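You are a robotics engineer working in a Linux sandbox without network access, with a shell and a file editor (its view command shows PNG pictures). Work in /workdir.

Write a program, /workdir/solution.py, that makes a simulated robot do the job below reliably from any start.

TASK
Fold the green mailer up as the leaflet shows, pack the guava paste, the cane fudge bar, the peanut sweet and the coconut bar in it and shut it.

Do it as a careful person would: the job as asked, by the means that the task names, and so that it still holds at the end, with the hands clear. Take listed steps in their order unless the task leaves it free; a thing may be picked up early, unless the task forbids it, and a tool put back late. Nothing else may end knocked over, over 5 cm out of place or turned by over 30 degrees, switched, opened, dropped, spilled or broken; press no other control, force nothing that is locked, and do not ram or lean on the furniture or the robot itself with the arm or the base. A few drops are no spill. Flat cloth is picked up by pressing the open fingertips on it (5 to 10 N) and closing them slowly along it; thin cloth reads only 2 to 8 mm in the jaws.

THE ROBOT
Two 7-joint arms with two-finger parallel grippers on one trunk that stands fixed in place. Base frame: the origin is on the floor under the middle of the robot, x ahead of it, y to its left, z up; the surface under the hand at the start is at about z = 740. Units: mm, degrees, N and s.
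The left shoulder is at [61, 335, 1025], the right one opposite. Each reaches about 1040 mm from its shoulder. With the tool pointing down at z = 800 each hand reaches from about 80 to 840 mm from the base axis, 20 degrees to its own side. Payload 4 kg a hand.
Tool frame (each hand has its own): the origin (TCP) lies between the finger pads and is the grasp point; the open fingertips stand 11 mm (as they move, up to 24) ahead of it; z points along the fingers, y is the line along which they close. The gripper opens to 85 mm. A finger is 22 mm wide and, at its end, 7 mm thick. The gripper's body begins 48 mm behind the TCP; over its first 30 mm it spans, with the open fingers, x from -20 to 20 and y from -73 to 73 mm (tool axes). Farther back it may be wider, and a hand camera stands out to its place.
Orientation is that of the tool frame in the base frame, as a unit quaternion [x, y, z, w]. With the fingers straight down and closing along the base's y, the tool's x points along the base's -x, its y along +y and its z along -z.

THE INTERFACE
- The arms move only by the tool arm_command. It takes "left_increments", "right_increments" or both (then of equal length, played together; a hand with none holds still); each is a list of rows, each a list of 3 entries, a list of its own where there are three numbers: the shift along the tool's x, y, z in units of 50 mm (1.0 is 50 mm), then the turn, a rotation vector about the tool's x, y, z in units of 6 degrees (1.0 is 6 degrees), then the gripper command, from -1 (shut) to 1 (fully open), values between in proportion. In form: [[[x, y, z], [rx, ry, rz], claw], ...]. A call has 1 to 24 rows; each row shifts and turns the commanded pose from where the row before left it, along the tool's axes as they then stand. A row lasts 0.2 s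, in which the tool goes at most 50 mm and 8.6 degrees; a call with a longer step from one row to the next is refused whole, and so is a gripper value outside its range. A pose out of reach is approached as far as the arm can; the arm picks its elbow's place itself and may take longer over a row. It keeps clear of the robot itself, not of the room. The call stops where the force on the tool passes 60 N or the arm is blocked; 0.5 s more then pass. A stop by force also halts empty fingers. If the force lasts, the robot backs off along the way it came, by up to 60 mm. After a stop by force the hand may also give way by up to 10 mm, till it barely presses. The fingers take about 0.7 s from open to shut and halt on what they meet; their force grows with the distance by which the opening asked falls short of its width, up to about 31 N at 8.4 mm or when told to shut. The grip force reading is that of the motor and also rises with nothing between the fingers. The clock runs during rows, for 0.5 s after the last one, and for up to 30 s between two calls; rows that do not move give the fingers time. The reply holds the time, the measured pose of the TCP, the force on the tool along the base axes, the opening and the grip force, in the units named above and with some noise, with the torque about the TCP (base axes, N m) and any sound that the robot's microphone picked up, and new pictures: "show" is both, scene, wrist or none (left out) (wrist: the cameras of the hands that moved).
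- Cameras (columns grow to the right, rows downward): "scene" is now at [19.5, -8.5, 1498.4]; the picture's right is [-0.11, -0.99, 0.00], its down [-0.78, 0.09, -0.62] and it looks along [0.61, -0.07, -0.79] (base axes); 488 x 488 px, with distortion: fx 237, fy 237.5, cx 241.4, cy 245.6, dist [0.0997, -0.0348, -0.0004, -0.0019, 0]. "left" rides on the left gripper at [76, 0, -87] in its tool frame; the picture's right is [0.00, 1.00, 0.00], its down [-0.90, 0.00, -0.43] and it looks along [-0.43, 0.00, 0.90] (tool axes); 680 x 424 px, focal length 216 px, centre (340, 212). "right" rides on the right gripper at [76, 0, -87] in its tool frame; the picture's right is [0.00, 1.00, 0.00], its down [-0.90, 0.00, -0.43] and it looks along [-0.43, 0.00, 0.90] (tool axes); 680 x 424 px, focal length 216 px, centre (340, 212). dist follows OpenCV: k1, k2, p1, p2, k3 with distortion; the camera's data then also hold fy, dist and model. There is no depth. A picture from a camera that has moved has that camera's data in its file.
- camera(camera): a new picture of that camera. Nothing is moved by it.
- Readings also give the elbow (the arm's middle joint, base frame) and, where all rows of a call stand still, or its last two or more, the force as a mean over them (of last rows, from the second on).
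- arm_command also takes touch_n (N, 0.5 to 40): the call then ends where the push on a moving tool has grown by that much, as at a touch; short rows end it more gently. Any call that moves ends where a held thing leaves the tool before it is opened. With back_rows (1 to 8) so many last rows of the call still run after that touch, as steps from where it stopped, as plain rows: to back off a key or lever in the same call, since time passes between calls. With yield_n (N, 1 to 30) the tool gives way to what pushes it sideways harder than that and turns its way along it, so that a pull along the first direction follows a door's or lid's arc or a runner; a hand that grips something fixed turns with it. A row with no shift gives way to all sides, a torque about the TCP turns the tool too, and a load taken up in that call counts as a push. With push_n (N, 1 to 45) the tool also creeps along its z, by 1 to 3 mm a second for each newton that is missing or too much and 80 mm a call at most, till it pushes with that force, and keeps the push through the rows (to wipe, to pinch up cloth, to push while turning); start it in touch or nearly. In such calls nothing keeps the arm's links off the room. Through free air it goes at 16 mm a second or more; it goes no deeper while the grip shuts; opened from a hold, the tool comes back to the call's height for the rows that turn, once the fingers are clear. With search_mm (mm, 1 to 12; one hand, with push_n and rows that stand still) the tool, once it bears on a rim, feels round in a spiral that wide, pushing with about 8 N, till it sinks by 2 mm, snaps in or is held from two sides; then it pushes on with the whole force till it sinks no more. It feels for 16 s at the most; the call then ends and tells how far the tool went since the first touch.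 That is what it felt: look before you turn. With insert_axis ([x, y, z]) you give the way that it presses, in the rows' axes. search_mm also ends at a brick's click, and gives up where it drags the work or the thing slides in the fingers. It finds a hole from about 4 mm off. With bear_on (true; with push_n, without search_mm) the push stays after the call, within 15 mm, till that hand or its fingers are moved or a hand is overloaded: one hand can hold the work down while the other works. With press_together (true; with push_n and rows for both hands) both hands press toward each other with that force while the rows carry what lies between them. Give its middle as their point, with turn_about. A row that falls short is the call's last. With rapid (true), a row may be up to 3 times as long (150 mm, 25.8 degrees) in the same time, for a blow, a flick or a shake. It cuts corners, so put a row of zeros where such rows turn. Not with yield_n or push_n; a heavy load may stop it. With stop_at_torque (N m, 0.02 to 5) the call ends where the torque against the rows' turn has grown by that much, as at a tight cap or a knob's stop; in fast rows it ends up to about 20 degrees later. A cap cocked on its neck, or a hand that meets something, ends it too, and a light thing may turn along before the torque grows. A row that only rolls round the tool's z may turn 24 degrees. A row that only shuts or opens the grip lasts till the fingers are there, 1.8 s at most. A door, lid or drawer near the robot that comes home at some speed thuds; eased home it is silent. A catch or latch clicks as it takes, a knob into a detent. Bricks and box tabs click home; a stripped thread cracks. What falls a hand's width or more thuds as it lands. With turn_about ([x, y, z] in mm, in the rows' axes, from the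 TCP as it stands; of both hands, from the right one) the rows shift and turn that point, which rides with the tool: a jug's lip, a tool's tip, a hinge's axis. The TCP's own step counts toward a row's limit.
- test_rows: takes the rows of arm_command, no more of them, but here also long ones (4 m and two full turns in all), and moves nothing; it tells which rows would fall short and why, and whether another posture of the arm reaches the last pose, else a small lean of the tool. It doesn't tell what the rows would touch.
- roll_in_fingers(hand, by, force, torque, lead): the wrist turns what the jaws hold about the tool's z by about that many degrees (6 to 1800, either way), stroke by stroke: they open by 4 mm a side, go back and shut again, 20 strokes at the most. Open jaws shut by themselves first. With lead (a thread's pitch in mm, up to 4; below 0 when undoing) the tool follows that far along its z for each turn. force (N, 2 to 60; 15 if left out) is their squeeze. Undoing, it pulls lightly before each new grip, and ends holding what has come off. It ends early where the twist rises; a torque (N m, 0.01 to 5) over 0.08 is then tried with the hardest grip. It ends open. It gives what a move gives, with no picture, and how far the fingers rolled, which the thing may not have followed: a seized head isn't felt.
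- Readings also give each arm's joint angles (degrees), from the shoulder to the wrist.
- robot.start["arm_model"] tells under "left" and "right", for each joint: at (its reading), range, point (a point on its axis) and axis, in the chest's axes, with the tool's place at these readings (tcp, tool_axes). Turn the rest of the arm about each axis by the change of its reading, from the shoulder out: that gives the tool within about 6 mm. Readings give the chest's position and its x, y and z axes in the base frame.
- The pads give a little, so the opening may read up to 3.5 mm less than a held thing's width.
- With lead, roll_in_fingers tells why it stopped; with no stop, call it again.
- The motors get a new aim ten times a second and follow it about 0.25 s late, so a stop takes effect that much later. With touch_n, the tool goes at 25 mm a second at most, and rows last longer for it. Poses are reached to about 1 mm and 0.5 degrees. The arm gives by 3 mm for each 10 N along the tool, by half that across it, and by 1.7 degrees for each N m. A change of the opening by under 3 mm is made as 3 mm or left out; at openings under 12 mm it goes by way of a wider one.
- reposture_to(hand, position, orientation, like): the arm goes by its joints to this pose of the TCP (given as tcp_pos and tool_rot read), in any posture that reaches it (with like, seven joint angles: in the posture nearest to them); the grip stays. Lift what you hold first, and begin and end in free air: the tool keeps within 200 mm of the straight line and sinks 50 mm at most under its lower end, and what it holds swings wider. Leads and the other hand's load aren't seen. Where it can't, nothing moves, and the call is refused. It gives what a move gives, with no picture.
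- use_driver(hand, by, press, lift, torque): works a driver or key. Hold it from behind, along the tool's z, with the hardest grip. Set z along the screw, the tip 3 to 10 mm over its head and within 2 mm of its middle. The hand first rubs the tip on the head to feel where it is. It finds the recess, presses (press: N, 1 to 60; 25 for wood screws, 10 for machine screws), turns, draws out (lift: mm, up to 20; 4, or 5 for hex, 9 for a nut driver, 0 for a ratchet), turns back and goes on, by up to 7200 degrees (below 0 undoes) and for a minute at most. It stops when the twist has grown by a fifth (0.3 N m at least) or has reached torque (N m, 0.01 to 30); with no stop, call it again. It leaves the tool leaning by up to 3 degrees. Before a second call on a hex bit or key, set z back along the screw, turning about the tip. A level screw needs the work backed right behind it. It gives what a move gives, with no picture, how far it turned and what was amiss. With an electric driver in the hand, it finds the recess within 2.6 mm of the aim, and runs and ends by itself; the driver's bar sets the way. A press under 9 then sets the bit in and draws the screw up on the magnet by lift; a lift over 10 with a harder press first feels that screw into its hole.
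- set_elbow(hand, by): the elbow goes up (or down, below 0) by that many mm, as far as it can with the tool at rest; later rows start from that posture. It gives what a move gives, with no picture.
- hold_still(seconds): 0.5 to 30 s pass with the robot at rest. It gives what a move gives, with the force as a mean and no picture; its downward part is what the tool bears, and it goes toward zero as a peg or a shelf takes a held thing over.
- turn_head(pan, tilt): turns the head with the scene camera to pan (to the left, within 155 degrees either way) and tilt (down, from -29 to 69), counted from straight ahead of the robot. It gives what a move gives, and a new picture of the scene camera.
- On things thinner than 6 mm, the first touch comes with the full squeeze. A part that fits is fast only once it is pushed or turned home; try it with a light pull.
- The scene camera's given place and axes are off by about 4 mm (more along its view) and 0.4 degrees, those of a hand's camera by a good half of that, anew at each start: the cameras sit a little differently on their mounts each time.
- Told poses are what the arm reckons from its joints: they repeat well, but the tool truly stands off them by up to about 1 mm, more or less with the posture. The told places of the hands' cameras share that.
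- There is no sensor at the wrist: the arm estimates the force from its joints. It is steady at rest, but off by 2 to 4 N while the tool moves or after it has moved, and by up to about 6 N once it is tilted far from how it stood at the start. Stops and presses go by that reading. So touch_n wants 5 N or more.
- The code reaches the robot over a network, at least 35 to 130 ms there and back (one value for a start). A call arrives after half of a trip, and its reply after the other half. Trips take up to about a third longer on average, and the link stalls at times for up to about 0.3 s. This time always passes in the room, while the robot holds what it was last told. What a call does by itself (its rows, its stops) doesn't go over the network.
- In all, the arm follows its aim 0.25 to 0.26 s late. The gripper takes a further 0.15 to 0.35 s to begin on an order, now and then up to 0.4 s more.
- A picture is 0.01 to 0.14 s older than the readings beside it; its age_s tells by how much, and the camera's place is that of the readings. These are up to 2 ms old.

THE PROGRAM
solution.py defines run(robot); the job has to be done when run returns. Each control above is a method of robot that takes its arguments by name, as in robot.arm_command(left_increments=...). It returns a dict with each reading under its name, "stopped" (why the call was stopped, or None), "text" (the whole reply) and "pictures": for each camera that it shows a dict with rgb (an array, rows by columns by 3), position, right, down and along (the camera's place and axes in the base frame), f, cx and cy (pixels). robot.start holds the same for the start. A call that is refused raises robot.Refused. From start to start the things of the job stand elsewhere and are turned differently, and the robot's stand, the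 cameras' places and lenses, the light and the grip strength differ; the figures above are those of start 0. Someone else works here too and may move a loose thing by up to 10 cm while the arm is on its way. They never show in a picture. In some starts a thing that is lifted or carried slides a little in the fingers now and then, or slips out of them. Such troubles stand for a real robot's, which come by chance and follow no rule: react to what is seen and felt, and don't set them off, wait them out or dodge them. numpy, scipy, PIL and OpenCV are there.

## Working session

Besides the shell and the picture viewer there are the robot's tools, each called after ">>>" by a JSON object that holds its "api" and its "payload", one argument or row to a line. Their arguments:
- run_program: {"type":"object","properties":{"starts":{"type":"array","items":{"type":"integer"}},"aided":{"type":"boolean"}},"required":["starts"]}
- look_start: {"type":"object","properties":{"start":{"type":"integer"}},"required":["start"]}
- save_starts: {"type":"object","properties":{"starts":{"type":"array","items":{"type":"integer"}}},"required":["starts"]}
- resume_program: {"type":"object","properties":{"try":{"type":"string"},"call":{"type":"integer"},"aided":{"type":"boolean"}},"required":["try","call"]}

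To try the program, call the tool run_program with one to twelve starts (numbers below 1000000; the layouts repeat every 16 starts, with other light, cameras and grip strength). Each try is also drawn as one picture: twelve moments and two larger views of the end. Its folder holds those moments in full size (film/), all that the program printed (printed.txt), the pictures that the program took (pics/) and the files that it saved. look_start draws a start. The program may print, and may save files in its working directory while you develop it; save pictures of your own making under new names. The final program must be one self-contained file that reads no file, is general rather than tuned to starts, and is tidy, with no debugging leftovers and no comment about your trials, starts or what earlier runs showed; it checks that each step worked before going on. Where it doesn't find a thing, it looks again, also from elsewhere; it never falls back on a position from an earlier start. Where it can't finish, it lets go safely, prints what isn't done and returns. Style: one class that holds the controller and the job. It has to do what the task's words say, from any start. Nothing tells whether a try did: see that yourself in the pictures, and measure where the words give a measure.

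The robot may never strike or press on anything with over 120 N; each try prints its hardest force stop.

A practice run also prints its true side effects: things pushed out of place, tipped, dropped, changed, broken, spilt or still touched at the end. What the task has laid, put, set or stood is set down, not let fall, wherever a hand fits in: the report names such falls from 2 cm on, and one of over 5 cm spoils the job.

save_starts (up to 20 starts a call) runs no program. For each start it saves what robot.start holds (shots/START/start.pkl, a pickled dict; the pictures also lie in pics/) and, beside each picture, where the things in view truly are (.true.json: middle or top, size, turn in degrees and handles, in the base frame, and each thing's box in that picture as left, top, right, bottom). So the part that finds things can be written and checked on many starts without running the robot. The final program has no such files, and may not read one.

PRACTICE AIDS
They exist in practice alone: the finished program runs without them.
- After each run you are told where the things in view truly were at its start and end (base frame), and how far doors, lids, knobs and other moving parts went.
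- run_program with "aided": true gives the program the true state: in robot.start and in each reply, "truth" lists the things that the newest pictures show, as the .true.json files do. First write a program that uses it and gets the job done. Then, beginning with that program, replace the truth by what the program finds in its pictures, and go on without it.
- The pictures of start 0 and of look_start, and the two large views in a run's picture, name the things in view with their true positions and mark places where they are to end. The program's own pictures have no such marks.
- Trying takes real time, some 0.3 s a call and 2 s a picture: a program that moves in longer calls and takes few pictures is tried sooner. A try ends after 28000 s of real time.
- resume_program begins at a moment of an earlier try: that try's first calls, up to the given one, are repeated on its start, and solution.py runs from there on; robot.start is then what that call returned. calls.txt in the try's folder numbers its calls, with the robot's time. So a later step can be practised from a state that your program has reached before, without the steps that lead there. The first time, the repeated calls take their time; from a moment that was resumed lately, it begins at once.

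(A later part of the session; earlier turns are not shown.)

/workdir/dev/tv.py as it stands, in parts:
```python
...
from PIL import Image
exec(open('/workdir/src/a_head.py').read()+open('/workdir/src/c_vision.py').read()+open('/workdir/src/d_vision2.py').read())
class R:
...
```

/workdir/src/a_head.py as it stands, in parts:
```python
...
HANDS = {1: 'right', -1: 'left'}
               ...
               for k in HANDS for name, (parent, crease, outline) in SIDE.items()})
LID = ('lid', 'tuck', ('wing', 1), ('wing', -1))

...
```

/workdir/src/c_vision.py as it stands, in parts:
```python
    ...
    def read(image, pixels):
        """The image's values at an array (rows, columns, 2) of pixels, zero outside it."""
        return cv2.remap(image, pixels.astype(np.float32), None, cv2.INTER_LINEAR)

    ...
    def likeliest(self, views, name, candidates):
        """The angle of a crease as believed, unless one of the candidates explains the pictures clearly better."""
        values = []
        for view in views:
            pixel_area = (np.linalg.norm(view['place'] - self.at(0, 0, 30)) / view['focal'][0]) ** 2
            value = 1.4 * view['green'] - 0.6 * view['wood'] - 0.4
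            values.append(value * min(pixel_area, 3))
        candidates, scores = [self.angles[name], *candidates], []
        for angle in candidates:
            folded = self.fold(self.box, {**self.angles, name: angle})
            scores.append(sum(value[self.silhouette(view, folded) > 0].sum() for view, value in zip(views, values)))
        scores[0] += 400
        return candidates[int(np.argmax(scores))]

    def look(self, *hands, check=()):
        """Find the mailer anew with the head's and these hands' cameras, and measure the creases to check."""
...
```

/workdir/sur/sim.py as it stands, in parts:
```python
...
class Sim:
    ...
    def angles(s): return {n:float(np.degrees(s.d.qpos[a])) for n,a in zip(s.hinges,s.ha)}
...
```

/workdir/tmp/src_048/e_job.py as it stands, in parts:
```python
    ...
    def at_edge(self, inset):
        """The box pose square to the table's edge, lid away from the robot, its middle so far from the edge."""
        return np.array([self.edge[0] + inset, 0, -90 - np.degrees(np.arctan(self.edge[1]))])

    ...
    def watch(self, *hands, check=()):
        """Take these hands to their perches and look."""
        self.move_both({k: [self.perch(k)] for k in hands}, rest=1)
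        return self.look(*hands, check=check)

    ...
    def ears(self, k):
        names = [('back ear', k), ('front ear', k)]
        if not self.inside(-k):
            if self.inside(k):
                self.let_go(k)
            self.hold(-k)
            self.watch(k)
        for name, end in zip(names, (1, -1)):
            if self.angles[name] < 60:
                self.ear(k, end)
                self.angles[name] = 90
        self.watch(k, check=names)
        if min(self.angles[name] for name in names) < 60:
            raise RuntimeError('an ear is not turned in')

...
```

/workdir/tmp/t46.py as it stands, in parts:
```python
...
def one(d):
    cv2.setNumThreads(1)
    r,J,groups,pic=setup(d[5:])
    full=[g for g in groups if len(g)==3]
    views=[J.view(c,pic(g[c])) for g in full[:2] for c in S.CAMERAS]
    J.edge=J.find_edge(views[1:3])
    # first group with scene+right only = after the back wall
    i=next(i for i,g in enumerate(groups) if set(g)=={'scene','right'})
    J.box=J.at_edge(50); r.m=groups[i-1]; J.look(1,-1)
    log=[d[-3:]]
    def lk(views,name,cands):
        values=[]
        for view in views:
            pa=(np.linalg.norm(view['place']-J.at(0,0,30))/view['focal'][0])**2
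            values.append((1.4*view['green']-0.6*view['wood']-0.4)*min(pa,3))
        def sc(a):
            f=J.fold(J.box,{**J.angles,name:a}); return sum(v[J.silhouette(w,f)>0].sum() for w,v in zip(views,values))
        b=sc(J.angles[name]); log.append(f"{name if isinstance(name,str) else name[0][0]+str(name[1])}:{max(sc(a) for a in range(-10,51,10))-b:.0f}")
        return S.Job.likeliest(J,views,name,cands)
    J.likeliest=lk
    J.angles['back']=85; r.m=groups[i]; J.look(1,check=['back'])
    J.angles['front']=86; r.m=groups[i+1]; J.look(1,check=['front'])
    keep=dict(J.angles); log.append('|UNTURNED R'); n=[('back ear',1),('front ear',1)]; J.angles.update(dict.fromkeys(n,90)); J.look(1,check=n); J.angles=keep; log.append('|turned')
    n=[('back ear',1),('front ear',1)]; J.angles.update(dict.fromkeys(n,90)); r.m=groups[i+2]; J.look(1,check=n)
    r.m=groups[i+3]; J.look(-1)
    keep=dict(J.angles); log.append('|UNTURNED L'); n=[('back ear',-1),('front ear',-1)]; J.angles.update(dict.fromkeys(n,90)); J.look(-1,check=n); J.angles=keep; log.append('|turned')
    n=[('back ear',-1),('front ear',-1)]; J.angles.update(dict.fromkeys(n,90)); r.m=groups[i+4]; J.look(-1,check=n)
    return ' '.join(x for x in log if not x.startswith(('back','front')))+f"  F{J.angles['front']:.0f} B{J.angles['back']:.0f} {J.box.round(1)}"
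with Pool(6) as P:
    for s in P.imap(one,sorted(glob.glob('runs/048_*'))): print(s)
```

View /workdir/tmp/m.png

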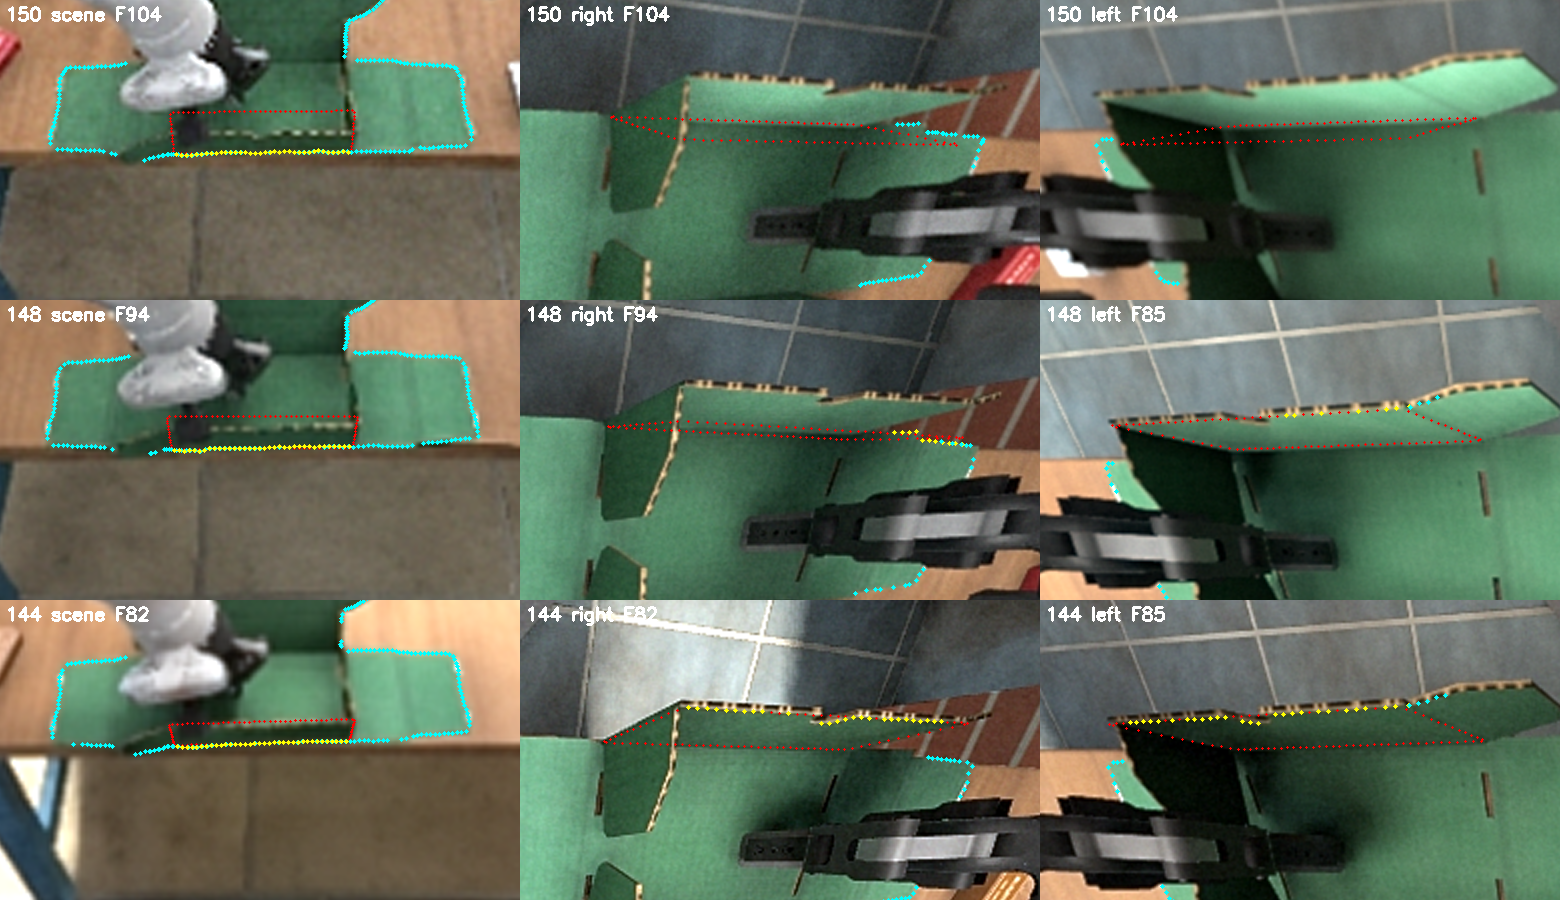

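```bash
cd /workdir && python3 - <<'EOF'
s=open('tmp/t46.py').read()
s=s.replace("check=n)","check=['front',*n]); log.append(f\"F{J.angles['front']:.0f}\")")
s=s.replace("    return ' '.join(x for","""    for ck in ([],['front']):
        keep=dict(J.angles),J.box.copy()
        J.angles.update(front=87,back=87); r.m=groups[i+5]; J.look(-1,check=ck); log.append(f"|SQ F{J.angles['front']:.1f} B{J.angles['back']:.1f}")
        J.box=J.at_edge(17); r.m=groups[i+6]; J.look(-1,check=ck); log.append(f"OV F{J.angles['front']:.1f} B{J.angles['back']:.1f}")
        J.angles,J.box=keep
    return ' '.join(x for""").replace("+f\"  F{J.angles['front']:.0f} B{J.angles['back']:.0f} {J.box.round(1)}\"","").replace("sorted(glob.glob('runs/048_*'))","sorted(glob.glob('runs/048_*'))+sorted(glob.glob('runs/047_*'))")
s=s.replace("    for ck in ([],['front']):","    for ck in ([],['front'])*(d[-3:]!='148'):")
open('tmp/t48.py','w').write(s)
EOF
python3 tmp/t48.py 2>&1 | sed 's/UNTURNED/UN/g'
```

```text
144 |UN R b1:1710 f1:1524 F89 |turned b1:-103 f1:-11 b1:-101 f1:5 F82 |UN L b-1:1980 f-1:2617 F84 |turned b-1:-102 f-1:-18 F84 |SQ F89.4 B86.4 OV F89.6 B83.1 |SQ F89.4 B86.4 OV F89.6 B83.0
145 |UN R b1:1844 f1:1934 F88 |turned b1:-125 f1:48 b1:-125 f1:44 F82 |UN L b-1:2250 f-1:2430 F86 |turned b-1:-151 f-1:-32 b-1:-151 f-1:-32 F86 |SQ F88.8 B87.4 OV F88.9 B84.1 |SQ F88.8 B87.4 OV F88.9 B83.9
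146 |UN R b1:1828 f1:1726 b1:1828 f1:1726 F89 |turned b1:-115 f1:123 b1:-112 f1:82 F83 |UN L b-1:2136 f-1:2683 F85 |turned b-1:-113 f-1:-9 F85 |SQ F89.3 B86.2 OV F89.3 B83.8 |SQ F89.2 B86.2 OV F89.3 B83.7
147 |UN R b1:1907 f1:1886 b1:1834 f1:1886 F90 |turned b1:-138 f1:108 b1:-138 f1:112 F82 |UN L b-1:2012 f-1:2588 F85 |turned b-1:-148 f-1:-11 F85 |SQ F90.5 B86.6 OV F90.3 B83.9 |SQ F90.6 B86.6 OV F90.3 B83.9
148 |UN R b1:1749 f1:1711 F89 |turned b1:-89 f1:499 b1:-108 f1:384 F80 |UN L b-1:2165 f-1:2462 F84 |turned b-1:-118 f-1:-11 F85
149 |UN R b1:1862 f1:1793 b1:1862 f1:1793 F89 |turned b1:-114 f1:138 b1:-114 f1:134 F82 |UN L b-1:2293 f-1:2772 F83 |turned b-1:-109 f-1:-23 F84 |SQ F89.7 B86.8 OV F89.7 B84.3 |SQ F89.7 B86.8 OV F89.7 B84.2
150 |UN R b1:1844 f1:1753 F89 |turned b1:-119 f1:117 b1:-119 f1:117 F82 |UN L b-1:2185 f-1:2875 F82 |turned b-1:-87 f-1:7 F80 |SQ F90.0 B87.3 OV F90.0 B84.2 |SQ F90.0 B87.4 OV F90.0 B84.1
151 |UN R b1:1712 f1:1743 F90 |turned b1:-132 f1:140 b1:-134 f1:90 F83 |UN L b-1:2158 f-1:2487 F85 |turned b-1:-137 f-1:5 F85 |SQ F89.9 B86.8 OV F89.4 B83.7 |SQ F89.9 B86.8 OV F89.4 B83.7
152 |UN R b1:1676 f1:1709 F89 |turned b1:-108 f1:130 b1:-108 f1:130 F79 |UN L b-1:2042 f-1:3164 F79 |turned b-1:-115 f-1:53 F80 |SQ F89.4 B86.8 OV F89.4 B84.0 |SQ F89.4 B86.8 OV F89.4 B84.0
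153 |UN R b1:1436 f1:1861 b1:1438 f1:1875 F89 |turned b1:-115 f1:134 b1:-120 f1:176 F79 |UN L b-1:2038 f-1:3428 F79 |turned b-1:-142 f-1:8 F79 |SQ F89.1 B86.4 OV F89.0 B83.3 |SQ F89.2 B86.4 OV F89.0 B83.3
154 |UN R b1:1885 f1:1749 b1:1891 f1:1748 F89 |turned b1:-117 f1:-1 b1:-120 f1:-1 F82 |UN L b-1:2068 f-1:2496 F84 |turned b-1:-139 f-1:-11 F84 |SQ F89.0 B86.8 OV F88.8 B83.4 |SQ F89.0 B86.8 OV F88.8 B83.3
155 |UN R b1:1671 f1:1668 b1:1671 f1:1668 F88 |turned b1:-117 f1:2 b1:-117 f1:3 F77 |UN L b-1:1882 f-1:3065 F77 |turned b-1:-108 f-1:-12 F78 |SQ F89.1 B86.7 OV F88.5 B83.9 |SQ F89.1 B86.7 OV F88.5 B83.8
125 |UN R b1:1782 f1:1682 F88 |turned b1:-123 f1:92 b1:-121 f1:52 F78 |UN L b-1:2073 f-1:3008 F79 |turned b-1:-111 f-1:21 F81 |SQ F88.4 B86.7 OV F88.4 B84.1 |SQ F88.4 B86.7 OV F88.4 B84.0
132 |UN R b1:1558 f1:1793 F89 |turned b1:-109 f1:146 b1:-109 f1:95 F82 |UN L b-1:2007 f-1:2725 F82 |turned b-1:-105 f-1:-20 F83 |SQ F88.8 B86.3 OV F88.7 B83.3 |SQ F88.8 B86.3 OV F88.7 B83.2
```

```bash
cd /workdir && python3 - <<'EOF'
p='src/c_vision.py'; s=open(p).read()
s=s.replace("        scores[0] += 400\n","        scores[0] += 900 if name in EARS else 400\n"); open(p,'w').write(s)
p='src/a_head.py'; s=open(p).read()
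s=s.replace("LID = ('lid',","EARS = [(name, k) for name in ('back ear', 'front ear') for k in HANDS]\nLID = ('lid',"); open(p,'w').write(s)
p='src/e_job.py'; s=open(p).read()
s=s.replace("        self.watch(k, check=names)\n","        self.watch(k, check=['front', *names])  # turning its ear in leans the front wall out a little\n"); open(p,'w').write(s)
EOF
./mk.sh; awk 'length>120' solution.py; python3 -c "import solution"; diff tmp/solution_048.py solution.py
```

```text
15a16
> WOOD = np.float32([1.32, 1, 0.75])  # the table's red, green and blue in neutral light
58a60
> EARS = [(name, k) for name in ('back ear', 'front ear') for k in HANDS]
103a106
>         self.gains = {}
257,258c260,268
<     @staticmethod
<     def view(camera, picture):
---
>     def colour_balance(self, view):
>         """The gains that take a camera's colour cast away, from the brown of the table in its view."""
>         colours = self.from_above(view, 'rgb', np.arange(480.0, 760, 4), np.arange(-400.0, 400, 4), 0).reshape(-1, 3)
>         brown = colours[(colours[:, 0] > colours[:, 1]) & (colours[:, 1] > colours[:, 2] + 5)]
>         if not len(brown):
>             raise RuntimeError('the table is not in view')
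>         return WOOD / np.median(brown / brown[:, [1]], 0)
> 
>     def view(self, camera, picture):
260c270,277
<         rgb = np.asarray(picture['rgb'], np.float32)
---
>         view = dict(camera=camera, rgb=np.asarray(picture['rgb'], np.float32),
>                     place=np.array(picture['position'], float),
>                     axes=np.array([picture['right'], picture['down'], picture['along']], float),
>                     focal=np.array([picture['f'], picture.get('fy', picture['f'])], float),
>                     centre=np.array([picture['cx'], picture['cy']]) - 0.5, lens=picture.get('dist'))
>         if camera not in self.gains:
>             self.gains[camera] = self.colour_balance(view)
>         rgb = view['rgb'] * self.gains[camera]
264,268c281
<         return dict(camera=camera, rgb=rgb, place=np.array(picture['position'], float),
<                     axes=np.array([picture['right'], picture['down'], picture['along']], float),
<                     focal=np.array([picture['f'], picture.get('fy', picture['f'])], float),
<                     centre=np.array([picture['cx'], picture['cy']]) - 0.5, lens=picture.get('dist'),
<                     contrast=rgb[..., 1] - rgb[..., 0],
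---
>         return dict(view, rgb=rgb, contrast=rgb[..., 1] - rgb[..., 0],
448c461
<         scores[0] += 400
---
>         scores[0] += 900 if name in EARS else 400
1038c1051
<         self.watch(k, check=names)
---
>         self.watch(k, check=['front', *names])  # turning its ear in leans the front wall out a little
```

View /workdir/tmp/m_048_before.png

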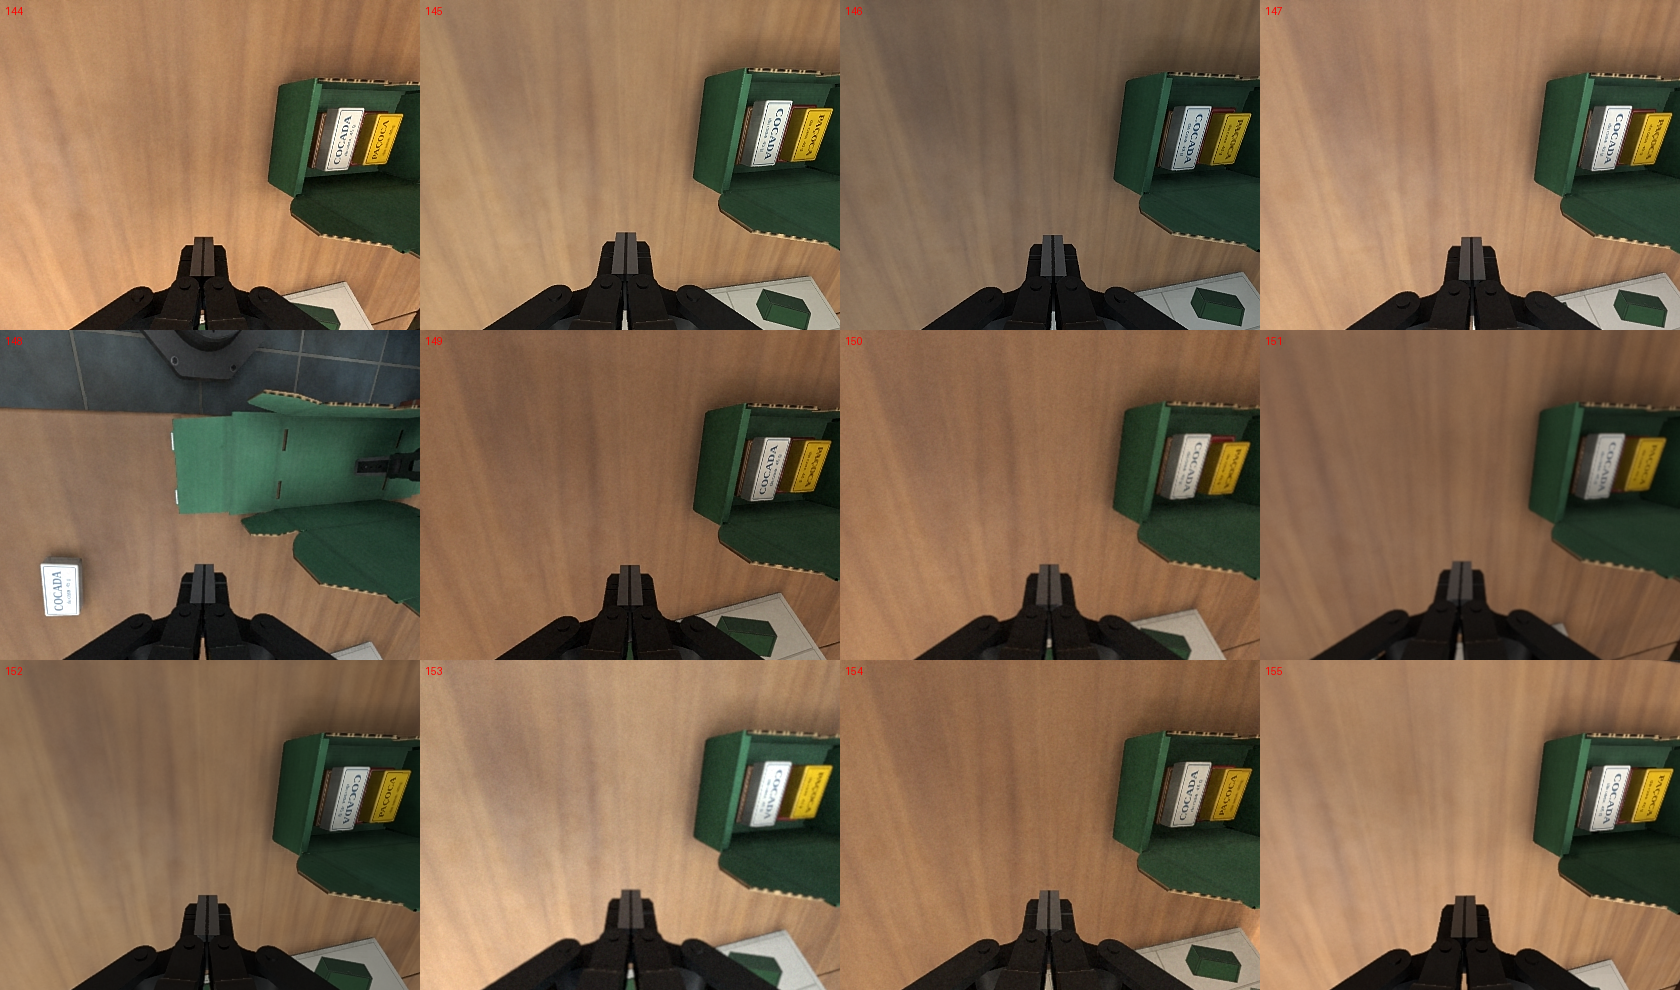

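View /workdir/tmp/m_048_after.png

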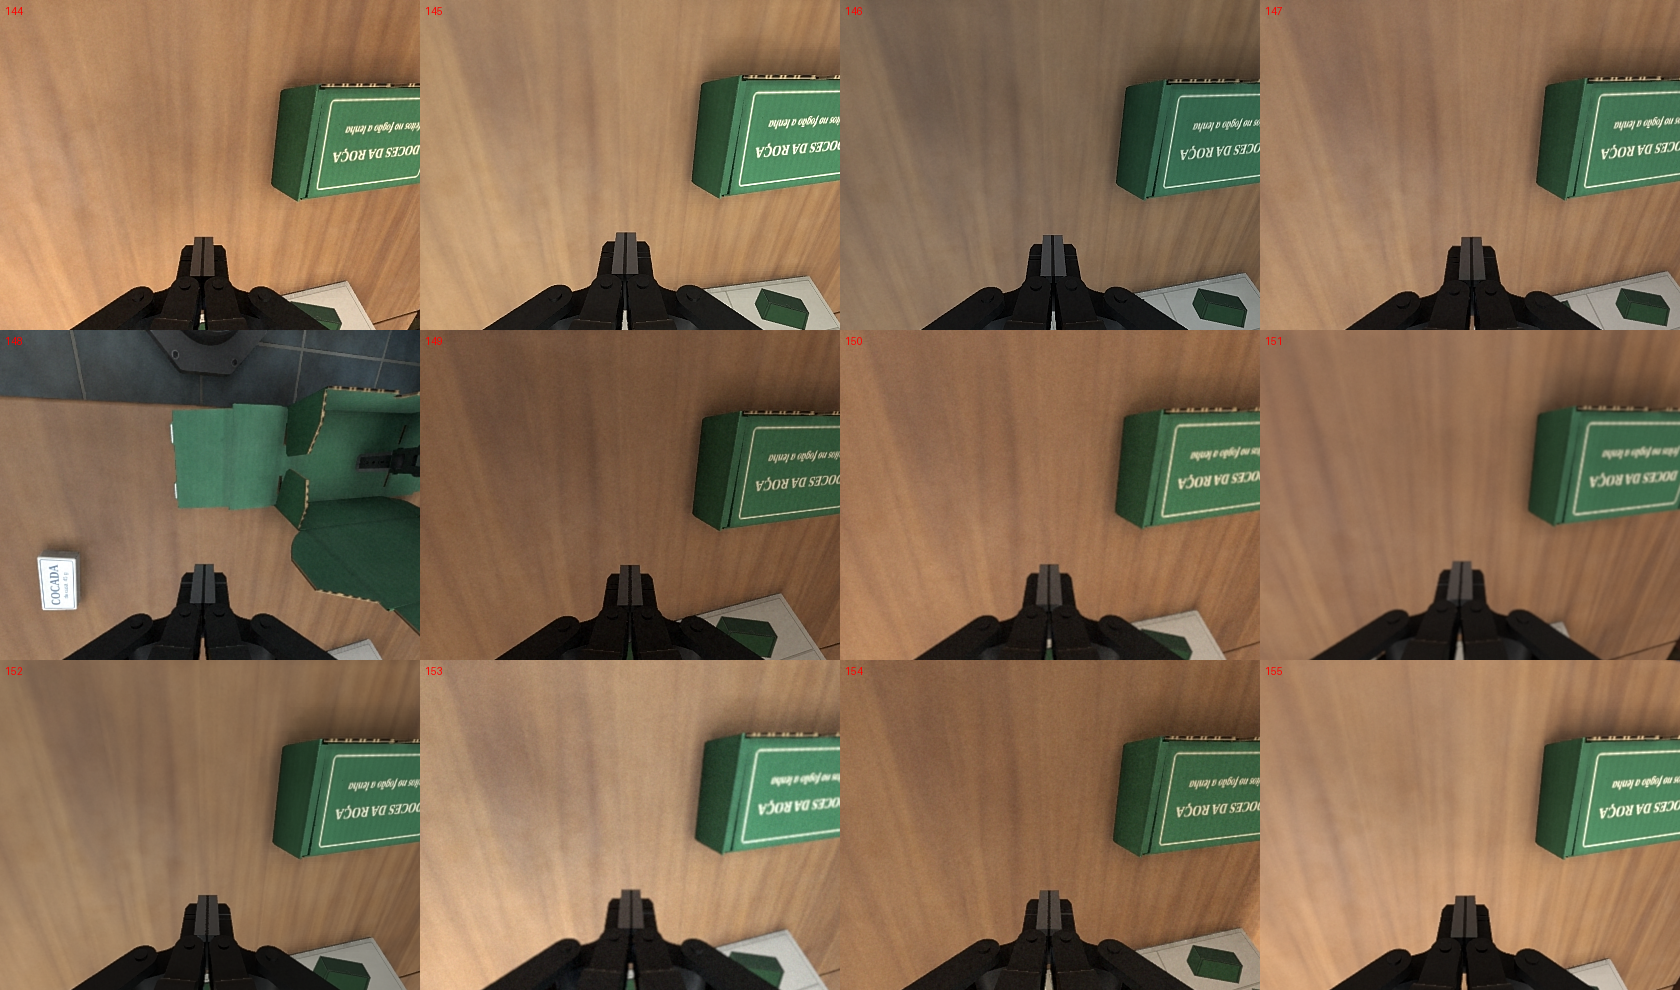

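>>> {"api": "run_program", "payload": {
  "starts": [148,156,157,158,159,160,161,162,163,164,165,166]
}}

```text
start 148: the program ran to its end; ended at 647 s after 378 calls; force stops 1, the hardest at 60 N; side effects: none; picture: runs/049_start148/film.png
truly, at the start (base frame, mm): green mailer middle [541.0, -27.0, 741.0], turned -94.0 degrees; guava paste middle [527.0, 384.0, 750.0], turned -169.0 degrees; green mailer inside top [545.0, -27.0, 743.0], turned -94.0 degrees; cane fudge bar middle [697.0, 335.0, 750.0], turned 157.0 degrees; peanut sweet middle [769.0, -223.0, 749.0], turned -179.0 degrees; coconut bar middle [585.0, -348.0, 749.0], turned 168.0 degrees; green mailer right wall top middle [530.0, -182.0, 741.0], turned to 0.0 degrees (shut 90.0, open 0.0); green mailer right inner wall middle [528.0, -213.0, 741.0], turned to 0.0 degrees (shut 90.0, open 0.0); green mailer right outer wall middle [532.0, -149.0, 741.0], turned to -0.0 degrees (shut 90.0, open 0.0); green mailer right front ear middle [452.0, -135.0, 741.0], turned to -0.0 degrees (shut 90.0, open 0.0); green mailer right back ear middle [615.0, -146.0, 741.0], turned to 0.0 degrees (shut 90.0, open 0.0); green mailer left inner wall middle [553.0, 159.0, 741.0], turned to 0.0 degrees (shut 90.0, open 0.0); green mailer left wall top middle [551.0, 127.0, 741.0], turned to 0.0 degrees (shut 90.0, open 0.0); green mailer left outer wall middle [549.0, 95.0, 741.0], turned to -0.0 degrees (shut 90.0, open 0.0); green mailer left front ear middle [467.0, 92.0, 741.0], turned to -0.0 degrees (shut 90.0, open 0.0); green mailer front wall middle [458.0, -22.0, 741.0], turned to 0.0 degrees (shut 90.0, open 0.0)
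truly, at the end (base frame, mm): green mailer left wall top middle [588.0, 87.0, 799.0], turned to 91.0 degrees (shut 90.0, open 0.0); green mailer right wall top middle [596.0, -93.0, 799.0], turned to 90.9 degrees (shut 90.0, open 0.0); green mailer left outer wall middle [588.0, 91.0, 771.0], turned to 89.5 degrees (shut 90.0, open 0.0); green mailer left lid wing middle [590.0, 80.0, 776.0], turned to 88.9 degrees (shut 90.0, open 0.0); green mailer right outer wall middle [596.0, -96.0, 771.0], turned to 89.5 degrees (shut 90.0, open 0.0); green mailer left inner wall middle [589.0, 83.0, 771.0], turned to 88.3 degrees (shut 90.0, open 0.0); green mailer right lid wing middle [597.0, -85.0, 776.0], turned to 88.9 degrees (shut 90.0, open 0.0); green mailer right inner wall middle [596.0, -89.0, 771.0], turned to 88.4 degrees (shut 90.0, open 0.0); green mailer lid middle [593.0, -3.0, 797.0], turned to 91.5 degrees (shut 90.0, open 0.0); green mailer back wall middle [646.0, -1.0, 771.0], turned to 91.0 degrees (shut 90.0, open 0.0); green mailer front wall middle [538.0, -5.0, 770.0], turned to 89.3 degrees (shut 90.0, open 0.0); green mailer tuck flap middle [541.0, -5.0, 769.0], turned to 88.0 degrees (shut 90.0, open 0.0); clothes brush middle [560.0, -620.0, 755.0], turned -82.0 degrees
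truly, parts that move: green mailer right wall top turns from 90 (shut) to 0 (open) degrees: 0 at the start, 0 to 98.6 on the way, 90.9 at the end; green mailer right inner wall turns from 90 (shut) to 0 (open) degrees: 0 at the start, 0 to 109.5 on the way, 88.4 at the end; green mailer right outer wall turns from 90 (shut) to 0 (open) degrees: -0 at the start, -0 to 90.4 on the way, 89.5 at the end; green mailer right front ear turns from 90 (shut) to 0 (open) degrees: -0 at the start, -26.9 to 167.8 on the way, 89.5 at the end; green mailer right back ear turns from 90 (shut) to 0 (open) degrees: 0 at the start, -25.1 to 170.1 on the way, 89.5 at the end; green mailer left inner wall turns from 90 (shut) to 0 (open) degrees: 0 at the start, 0 to 109 on the way, 88.3 at the end; green mailer left wall top turns from 90 (shut) to 0 (open) degrees: 0 at the start, 0 to 94 on the way, 91 at the end; green mailer left outer wall turns from 90 (shut) to 0 (open) degrees: -0 at the start, -0 to 90.5 on the way, 89.5 at the end
Trouble in rolling the right side in: stopped in row 3 (right hand): the force on the tool passed its limit at 60 N (the readings are from after the stop); the commanded pose is now the measured one
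The mailer is folded, packed and shut.

start 156: the program ran to its end; ended at 789 s after 511 calls; force stops 0; side effects: none; picture: runs/049_start156/film.png
truly, at the start (base frame, mm): green mailer middle [676.0, -17.0, 741.0], turned 64.0 degrees; guava paste middle [493.0, 349.0, 750.0], turned -164.0 degrees; green mailer inside top [672.0, -15.0, 743.0], turned 64.0 degrees; cane fudge bar middle [612.0, 362.0, 750.0], turned -180.0 degrees; peanut sweet middle [726.0, -359.0, 749.0], turned -144.0 degrees; coconut bar middle [580.0, -304.0, 749.0], turned 105.0 degrees; green mailer left inner wall middle [594.0, -185.0, 741.0], turned to 0.0 degrees (shut 90.0, open 0.0); green mailer left wall top middle [608.0, -157.0, 741.0], turned to 0.0 degrees (shut 90.0, open 0.0); green mailer left back ear middle [553.0, -84.0, 741.0], turned to 0.0 degrees (shut 90.0, open 0.0); green mailer left outer wall middle [622.0, -127.0, 741.0], turned to -0.0 degrees (shut 90.0, open 0.0); green mailer left lid wing middle [482.0, -38.0, 741.0], turned to 0.0 degrees (shut 90.0, open 0.0); green mailer right lid wing middle [572.0, 148.0, 741.0], turned to 0.0 degrees (shut 90.0, open 0.0); green mailer left front ear middle [700.0, -155.0, 741.0], turned to -0.0 degrees (shut 90.0, open 0.0); green mailer tuck flap middle [458.0, 88.0, 741.0], turned to -0.0 degrees (shut 90.0, open 0.0); green mailer lid middle [528.0, 54.0, 741.0], turned to -0.0 degrees (shut 90.0, open 0.0); green mailer right back ear middle [652.0, 121.0, 741.0], turned to 0.0 degrees (shut 90.0, open 0.0)
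truly, at the end (base frame, mm): green mailer left wall top middle [589.0, 89.0, 800.0], turned to 89.2 degrees (shut 90.0, open 0.0); green mailer right wall top middle [594.0, -91.0, 799.0], turned to 93.3 degrees (shut 90.0, open 0.0); green mailer left outer wall middle [589.0, 92.0, 771.0], turned to 89.5 degrees (shut 90.0, open 0.0); green mailer right outer wall middle [594.0, -95.0, 771.0], turned to 89.5 degrees (shut 90.0, open 0.0); green mailer left lid wing middle [590.0, 81.0, 776.0], turned to 88.9 degrees (shut 90.0, open 0.0); green mailer right lid wing middle [595.0, -83.0, 776.0], turned to 88.9 degrees (shut 90.0, open 0.0); green mailer left inner wall middle [589.0, 85.0, 771.0], turned to 90.1 degrees (shut 90.0, open 0.0); green mailer right inner wall middle [594.0, -87.0, 771.0], turned to 85.9 degrees (shut 90.0, open 0.0); green mailer lid middle [592.0, -1.0, 797.0], turned to 91.5 degrees (shut 90.0, open 0.0); green mailer back wall middle [645.0, 0.0, 771.0], turned to 91.0 degrees (shut 90.0, open 0.0); green mailer front wall middle [537.0, -3.0, 770.0], turned to 89.3 degrees (shut 90.0, open 0.0); green mailer tuck flap middle [540.0, -3.0, 769.0], turned to 88.0 degrees (shut 90.0, open 0.0); clothes brush middle [560.0, -620.0, 755.0], turned -82.0 degrees
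truly, parts that move: green mailer left inner wall turns from 90 (shut) to 0 (open) degrees: 0 at the start, 0 to 108.5 on the way, 90.1 at the end; green mailer left wall top turns from 90 (shut) to 0 (open) degrees: 0 at the start, 0 to 97.6 on the way, 89.2 at the end; green mailer left back ear turns from 90 (shut) to 0 (open) degrees: 0 at the start, -27.5 to 169.9 on the way, 89.5 at the end; green mailer left outer wall turns from 90 (shut) to 0 (open) degrees: -0 at the start, -0 to 90.5 on the way, 89.5 at the end; green mailer left lid wing turns from 90 (shut) to 0 (open) degrees: 0 at the start, -0.6 to 92.2 on the way, 88.9 at the end; green mailer right lid wing turns from 90 (shut) to 0 (open) degrees: 0 at the start, 0 to 92.8 on the way, 88.9 at the end; green mailer left front ear turns from 90 (shut) to 0 (open) degrees: -0 at the start, -27.9 to 170.7 on the way, 89.5 at the end; green mailer tuck flap turns from 90 (shut) to 0 (open) degrees: -0 at the start, -0 to 111.1 on the way, 88 at the end
The mailer is folded, packed and shut.

start 157: the program ran to its end; ended at 626 s after 372 calls; force stops 0; side effects: none; picture: runs/049_start157/film.png
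truly, at the start (base frame, mm): green mailer middle [543.0, -45.0, 741.0], turned -76.0 degrees; guava paste middle [697.0, 325.0, 750.0], turned 16.0 degrees; green mailer inside top [546.0, -44.0, 743.0], turned -76.0 degrees; cane fudge bar middle [565.0, 278.0, 750.0], turned 42.0 degrees; peanut sweet middle [735.0, -254.0, 749.0], turned 109.0 degrees; coconut bar middle [631.0, -357.0, 749.0], turned 172.0 degrees; green mailer right front ear middle [491.0, -175.0, 741.0], turned to -0.0 degrees (shut 90.0, open 0.0); green mailer right inner wall middle [587.0, -226.0, 741.0], turned to 0.0 degrees (shut 90.0, open 0.0); green mailer right wall top middle [580.0, -195.0, 741.0], turned to 0.0 degrees (shut 90.0, open 0.0); green mailer right outer wall middle [572.0, -164.0, 741.0], turned to -0.0 degrees (shut 90.0, open 0.0); green mailer front wall middle [462.0, -65.0, 741.0], turned to 0.0 degrees (shut 90.0, open 0.0); green mailer right back ear middle [649.0, -135.0, 741.0], turned to 0.0 degrees (shut 90.0, open 0.0); green mailer left inner wall middle [498.0, 136.0, 741.0], turned to 0.0 degrees (shut 90.0, open 0.0); green mailer left wall top middle [505.0, 106.0, 741.0], turned to 0.0 degrees (shut 90.0, open 0.0); green mailer left front ear middle [436.0, 46.0, 741.0], turned to -0.0 degrees (shut 90.0, open 0.0); green mailer left outer wall middle [513.0, 74.0, 741.0], turned to -0.0 degrees (shut 90.0, open 0.0)
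truly, at the end (base frame, mm): green mailer right wall top middle [596.0, -90.0, 799.0], turned to 90.6 degrees (shut 90.0, open 0.0); green mailer left wall top middle [592.0, 90.0, 800.0], turned to 86.6 degrees (shut 90.0, open 0.0); green mailer right outer wall middle [596.0, -94.0, 771.0], turned to 89.5 degrees (shut 90.0, open 0.0); green mailer left outer wall middle [591.0, 93.0, 771.0], turned to 89.5 degrees (shut 90.0, open 0.0); green mailer right lid wing middle [597.0, -82.0, 776.0], turned to 88.9 degrees (shut 90.0, open 0.0); green mailer left lid wing middle [593.0, 82.0, 776.0], turned to 88.9 degrees (shut 90.0, open 0.0); green mailer left inner wall middle [592.0, 86.0, 771.0], turned to 92.6 degrees (shut 90.0, open 0.0); green mailer right inner wall middle [596.0, -86.0, 771.0], turned to 88.7 degrees (shut 90.0, open 0.0); green mailer lid middle [594.0, 0.0, 797.0], turned to 91.5 degrees (shut 90.0, open 0.0); green mailer back wall middle [647.0, 1.0, 771.0], turned to 91.1 degrees (shut 90.0, open 0.0); green mailer front wall middle [540.0, -1.0, 770.0], turned to 89.3 degrees (shut 90.0, open 0.0); green mailer tuck flap middle [543.0, -1.0, 769.0], turned to 88.1 degrees (shut 90.0, open 0.0); leaflet middle [952.0, -51.0, 873.0], turned -86.0 degrees; clothes brush middle [560.0, -620.0, 755.0], turned -82.0 degrees
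truly, parts that move: green mailer right front ear turns from 90 (shut) to 0 (open) degrees: -0 at the start, -25.9 to 171.7 on the way, 89.5 at the end; green mailer right inner wall turns from 90 (shut) to 0 (open) degrees: 0 at the start, 0 to 109.5 on the way, 88.7 at the end; green mailer right wall top turns from 90 (shut) to 0 (open) degrees: 0 at the start, 0 to 99.2 on the way, 90.6 at the end; green mailer right outer wall turns from 90 (shut) to 0 (open) degrees: -0 at the start, -0 to 90.5 on the way, 89.5 at the end; green mailer front wall turns from 90 (shut) to 0 (open) degrees: 0 at the start, -2.7 to 145.6 on the way, 89.3 at the end; green mailer right back ear turns from 90 (shut) to 0 (open) degrees: 0 at the start, -27.9 to 168.3 on the way, 89.5 at the end; green mailer left inner wall turns from 90 (shut) to 0 (open) degrees: 0 at the start, 0 to 108.7 on the way, 92.6 at the end; green mailer left wall top turns from 90 (shut) to 0 (open) degrees: 0 at the start, 0 to 98 on the way, 86.6 at the end
The mailer is folded, packed and shut.

start 158: the program ran to its end; ended at 669 s after 381 calls; force stops 0; side effects: none; picture: runs/049_start158/film.png
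truly, at the start (base frame, mm): green mailer middle [588.0, -120.0, 741.0], turned -85.0 degrees; guava paste middle [763.0, 356.0, 750.0], turned 135.0 degrees; green mailer inside top [592.0, -120.0, 743.0], turned -85.0 degrees; cane fudge bar middle [690.0, 219.0, 750.0], turned 77.0 degrees; peanut sweet middle [570.0, -425.0, 749.0], turned -34.0 degrees; coconut bar middle [772.0, -330.0, 749.0], turned -166.0 degrees; green mailer left inner wall middle [572.0, 66.0, 741.0], turned to 0.0 degrees (shut 90.0, open 0.0); green mailer left wall top middle [575.0, 34.0, 741.0], turned to 0.0 degrees (shut 90.0, open 0.0); green mailer left outer wall middle [577.0, 2.0, 741.0], turned to -0.0 degrees (shut 90.0, open 0.0); green mailer left front ear middle [497.0, -14.0, 741.0], turned to -0.0 degrees (shut 90.0, open 0.0); green mailer left back ear middle [660.0, 0.0, 741.0], turned to 0.0 degrees (shut 90.0, open 0.0); green mailer right front ear middle [516.0, -240.0, 741.0], turned to -0.0 degrees (shut 90.0, open 0.0); green mailer left lid wing middle [744.0, -4.0, 741.0], turned to 0.0 degrees (shut 90.0, open 0.0); green mailer front wall middle [505.0, -127.0, 741.0], turned to 0.0 degrees (shut 90.0, open 0.0); green mailer right inner wall middle [603.0, -306.0, 741.0], turned to 0.0 degrees (shut 90.0, open 0.0); green mailer right wall top middle [600.0, -274.0, 741.0], turned to 0.0 degrees (shut 90.0, open 0.0)
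truly, at the end (base frame, mm): green mailer right wall top middle [596.0, -89.0, 800.0], turned to 87.7 degrees (shut 90.0, open 0.0); green mailer left wall top middle [591.0, 91.0, 800.0], turned to 89.1 degrees (shut 90.0, open 0.0); green mailer right outer wall middle [596.0, -93.0, 771.0], turned to 89.5 degrees (shut 90.0, open 0.0); green mailer left outer wall middle [591.0, 94.0, 771.0], turned to 89.5 degrees (shut 90.0, open 0.0); green mailer right lid wing middle [597.0, -82.0, 776.0], turned to 88.9 degrees (shut 90.0, open 0.0); green mailer left lid wing middle [592.0, 83.0, 776.0], turned to 88.9 degrees (shut 90.0, open 0.0); green mailer right inner wall middle [596.0, -86.0, 771.0], turned to 91.6 degrees (shut 90.0, open 0.0); green mailer left inner wall middle [591.0, 87.0, 771.0], turned to 90.2 degrees (shut 90.0, open 0.0); green mailer lid middle [594.0, 1.0, 797.0], turned to 91.5 degrees (shut 90.0, open 0.0); green mailer back wall middle [647.0, 2.0, 771.0], turned to 91.0 degrees (shut 90.0, open 0.0); green mailer front wall middle [539.0, -1.0, 770.0], turned to 89.3 degrees (shut 90.0, open 0.0); green mailer tuck flap middle [542.0, -1.0, 769.0], turned to 88.0 degrees (shut 90.0, open 0.0)
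truly, parts that move: green mailer left inner wall turns from 90 (shut) to 0 (open) degrees: 0 at the start, 0 to 109.6 on the way, 90.2 at the end; green mailer left wall top turns from 90 (shut) to 0 (open) degrees: 0 at the start, 0 to 96 on the way, 89.1 at the end; green mailer left outer wall turns from 90 (shut) to 0 (open) degrees: -0 at the start, -0 to 90.6 on the way, 89.5 at the end; green mailer left front ear turns from 90 (shut) to 0 (open) degrees: -0 at the start, -20.2 to 171.9 on the way, 89.5 at the end; green mailer left back ear turns from 90 (shut) to 0 (open) degrees: 0 at the start, -27.9 to 167.2 on the way, 89.5 at the end; green mailer right front ear turns from 90 (shut) to 0 (open) degrees: -0 at the start, -20.2 to 172 on the way, 89.5 at the end; green mailer left lid wing turns from 90 (shut) to 0 (open) degrees: 0 at the start, -0.5 to 92.9 on the way, 88.9 at the end; green mailer front wall turns from 90 (shut) to 0 (open) degrees: 0 at the start, -2.8 to 143.5 on the way, 89.3 at the end
The mailer is folded, packed and shut.

start 159: the program ran to its end; ended at 671 s after 386 calls; force stops 0; side effects: none; picture: runs/049_start159/film.png
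truly, at the start (base frame, mm): green mailer middle [541.0, 6.0, 741.0], turned -79.0 degrees; guava paste middle [537.0, 399.0, 750.0], turned -30.0 degrees; green mailer inside top [545.0, 7.0, 743.0], turned -79.0 degrees; cane fudge bar middle [763.0, 331.0, 750.0], turned 125.0 degrees; peanut sweet middle [688.0, -266.0, 749.0], turned -7.0 degrees; coconut bar middle [482.0, -349.0, 749.0], turned 2.0 degrees; green mailer right inner wall middle [577.0, -177.0, 741.0], turned to 0.0 degrees (shut 90.0, open 0.0); green mailer right front ear middle [483.0, -121.0, 741.0], turned to -0.0 degrees (shut 90.0, open 0.0); green mailer right wall top middle [571.0, -146.0, 741.0], turned to 0.0 degrees (shut 90.0, open 0.0); green mailer right outer wall middle [564.0, -114.0, 741.0], turned to -0.0 degrees (shut 90.0, open 0.0); green mailer right back ear middle [643.0, -90.0, 741.0], turned to 0.0 degrees (shut 90.0, open 0.0); green mailer left inner wall middle [505.0, 189.0, 741.0], turned to 0.0 degrees (shut 90.0, open 0.0); green mailer left front ear middle [439.0, 102.0, 741.0], turned to -0.0 degrees (shut 90.0, open 0.0); green mailer front wall middle [460.0, -10.0, 741.0], turned to 0.0 degrees (shut 90.0, open 0.0); green mailer left wall top middle [511.0, 158.0, 741.0], turned to 0.0 degrees (shut 90.0, open 0.0); green mailer left outer wall middle [518.0, 126.0, 741.0], turned to -0.0 degrees (shut 90.0, open 0.0)
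truly, at the end (base frame, mm): green mailer left wall top middle [592.0, 91.0, 800.0], turned to 90.5 degrees (shut 90.0, open 0.0); green mailer right wall top middle [598.0, -89.0, 799.0], turned to 93.8 degrees (shut 90.0, open 0.0); green mailer left outer wall middle [592.0, 95.0, 771.0], turned to 89.5 degrees (shut 90.0, open 0.0); green mailer right outer wall middle [598.0, -92.0, 771.0], turned to 89.5 degrees (shut 90.0, open 0.0); green mailer left lid wing middle [593.0, 84.0, 776.0], turned to 88.9 degrees (shut 90.0, open 0.0); green mailer left inner wall middle [592.0, 88.0, 771.0], turned to 88.8 degrees (shut 90.0, open 0.0); green mailer right lid wing middle [598.0, -81.0, 776.0], turned to 88.9 degrees (shut 90.0, open 0.0); green mailer right inner wall middle [598.0, -85.0, 771.0], turned to 85.5 degrees (shut 90.0, open 0.0); green mailer lid middle [595.0, 1.0, 797.0], turned to 91.5 degrees (shut 90.0, open 0.0); green mailer back wall middle [648.0, 3.0, 771.0], turned to 91.0 degrees (shut 90.0, open 0.0); green mailer front wall middle [541.0, 0.0, 770.0], turned to 89.3 degrees (shut 90.0, open 0.0); green mailer tuck flap middle [544.0, 0.0, 769.0], turned to 88.0 degrees (shut 90.0, open 0.0); clothes brush middle [560.0, -620.0, 755.0], turned -82.0 degrees
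truly, parts that move: green mailer right inner wall turns from 90 (shut) to 0 (open) degrees: 0 at the start, 0 to 107.3 on the way, 85.5 at the end; green mailer right front ear turns from 90 (shut) to 0 (open) degrees: -0 at the start, -25.6 to 172 on the way, 89.5 at the end; green mailer right wall top turns from 90 (shut) to 0 (open) degrees: 0 at the start, 0 to 98.9 on the way, 93.8 at the end; green mailer right outer wall turns from 90 (shut) to 0 (open) degrees: -0 at the start, -0 to 90.5 on the way, 89.5 at the end; green mailer right back ear turns from 90 (shut) to 0 (open) degrees: 0 at the start, -27.9 to 167.7 on the way, 89.5 at the end; green mailer left inner wall turns from 90 (shut) to 0 (open) degrees: 0 at the start, 0 to 108.5 on the way, 88.8 at the end; green mailer left front ear turns from 90 (shut) to 0 (open) degrees: -0 at the start, -25.6 to 171.8 on the way, 89.5 at the end; green mailer front wall turns from 90 (shut) to 0 (open) degrees: 0 at the start, -2.8 to 145.5 on the way, 89.3 at the end
The mailer is folded, packed and shut.

start 160: the program ran to its end; ended at 708 s after 446 calls; force stops 0; side effects: none; picture: runs/049_start160/film.png
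truly, at the start (base frame, mm): green mailer middle [631.0, -127.0, 741.0], turned 7.0 degrees; guava paste middle [753.0, 183.0, 750.0], turned -165.0 degrees; green mailer inside top [630.0, -123.0, 743.0], turned 7.0 degrees; cane fudge bar middle [512.0, 288.0, 750.0], turned -14.0 degrees; peanut sweet middle [563.0, -464.0, 749.0], turned 140.0 degrees; coconut bar middle [684.0, -409.0, 749.0], turned 142.0 degrees; green mailer tuck flap middle [599.0, 113.0, 741.0], turned to -0.0 degrees (shut 90.0, open 0.0); green mailer left lid wing middle [507.0, 23.0, 741.0], turned to 0.0 degrees (shut 90.0, open 0.0); green mailer lid middle [610.0, 36.0, 741.0], turned to -0.0 degrees (shut 90.0, open 0.0); green mailer left front ear middle [529.0, -223.0, 741.0], turned to -0.0 degrees (shut 90.0, open 0.0); green mailer right lid wing middle [712.0, 50.0, 741.0], turned to 0.0 degrees (shut 90.0, open 0.0); green mailer left back ear middle [508.0, -61.0, 741.0], turned to 0.0 degrees (shut 90.0, open 0.0); green mailer back wall middle [620.0, -45.0, 741.0], turned to -0.0 degrees (shut 90.0, open 0.0); green mailer front wall middle [642.0, -209.0, 741.0], turned to 0.0 degrees (shut 90.0, open 0.0); green mailer left outer wall middle [510.0, -143.0, 741.0], turned to -0.0 degrees (shut 90.0, open 0.0); green mailer left wall top middle [477.0, -147.0, 741.0], turned to 0.0 degrees (shut 90.0, open 0.0)
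truly, at the end (base frame, mm): green mailer left wall top middle [590.0, 86.0, 799.0], turned to 91.3 degrees (shut 90.0, open 0.0); green mailer right wall top middle [595.0, -95.0, 800.0], turned to 89.2 degrees (shut 90.0, open 0.0); green mailer left outer wall middle [590.0, 89.0, 771.0], turned to 89.5 degrees (shut 90.0, open 0.0); green mailer right outer wall middle [595.0, -98.0, 771.0], turned to 89.5 degrees (shut 90.0, open 0.0); green mailer left lid wing middle [591.0, 78.0, 776.0], turned to 88.9 degrees (shut 90.0, open 0.0); green mailer right lid wing middle [596.0, -87.0, 776.0], turned to 88.9 degrees (shut 90.0, open 0.0); green mailer left inner wall middle [590.0, 82.0, 771.0], turned to 88.0 degrees (shut 90.0, open 0.0); green mailer right inner wall middle [595.0, -91.0, 771.0], turned to 90.1 degrees (shut 90.0, open 0.0); green mailer lid middle [593.0, -4.0, 797.0], turned to 91.5 degrees (shut 90.0, open 0.0); green mailer back wall middle [646.0, -3.0, 771.0], turned to 91.0 degrees (shut 90.0, open 0.0); green mailer front wall middle [538.0, -6.0, 770.0], turned to 89.3 degrees (shut 90.0, open 0.0); green mailer tuck flap middle [541.0, -6.0, 769.0], turned to 88.0 degrees (shut 90.0, open 0.0); leaflet middle [959.0, -110.0, 873.0], turned -90.0 degrees
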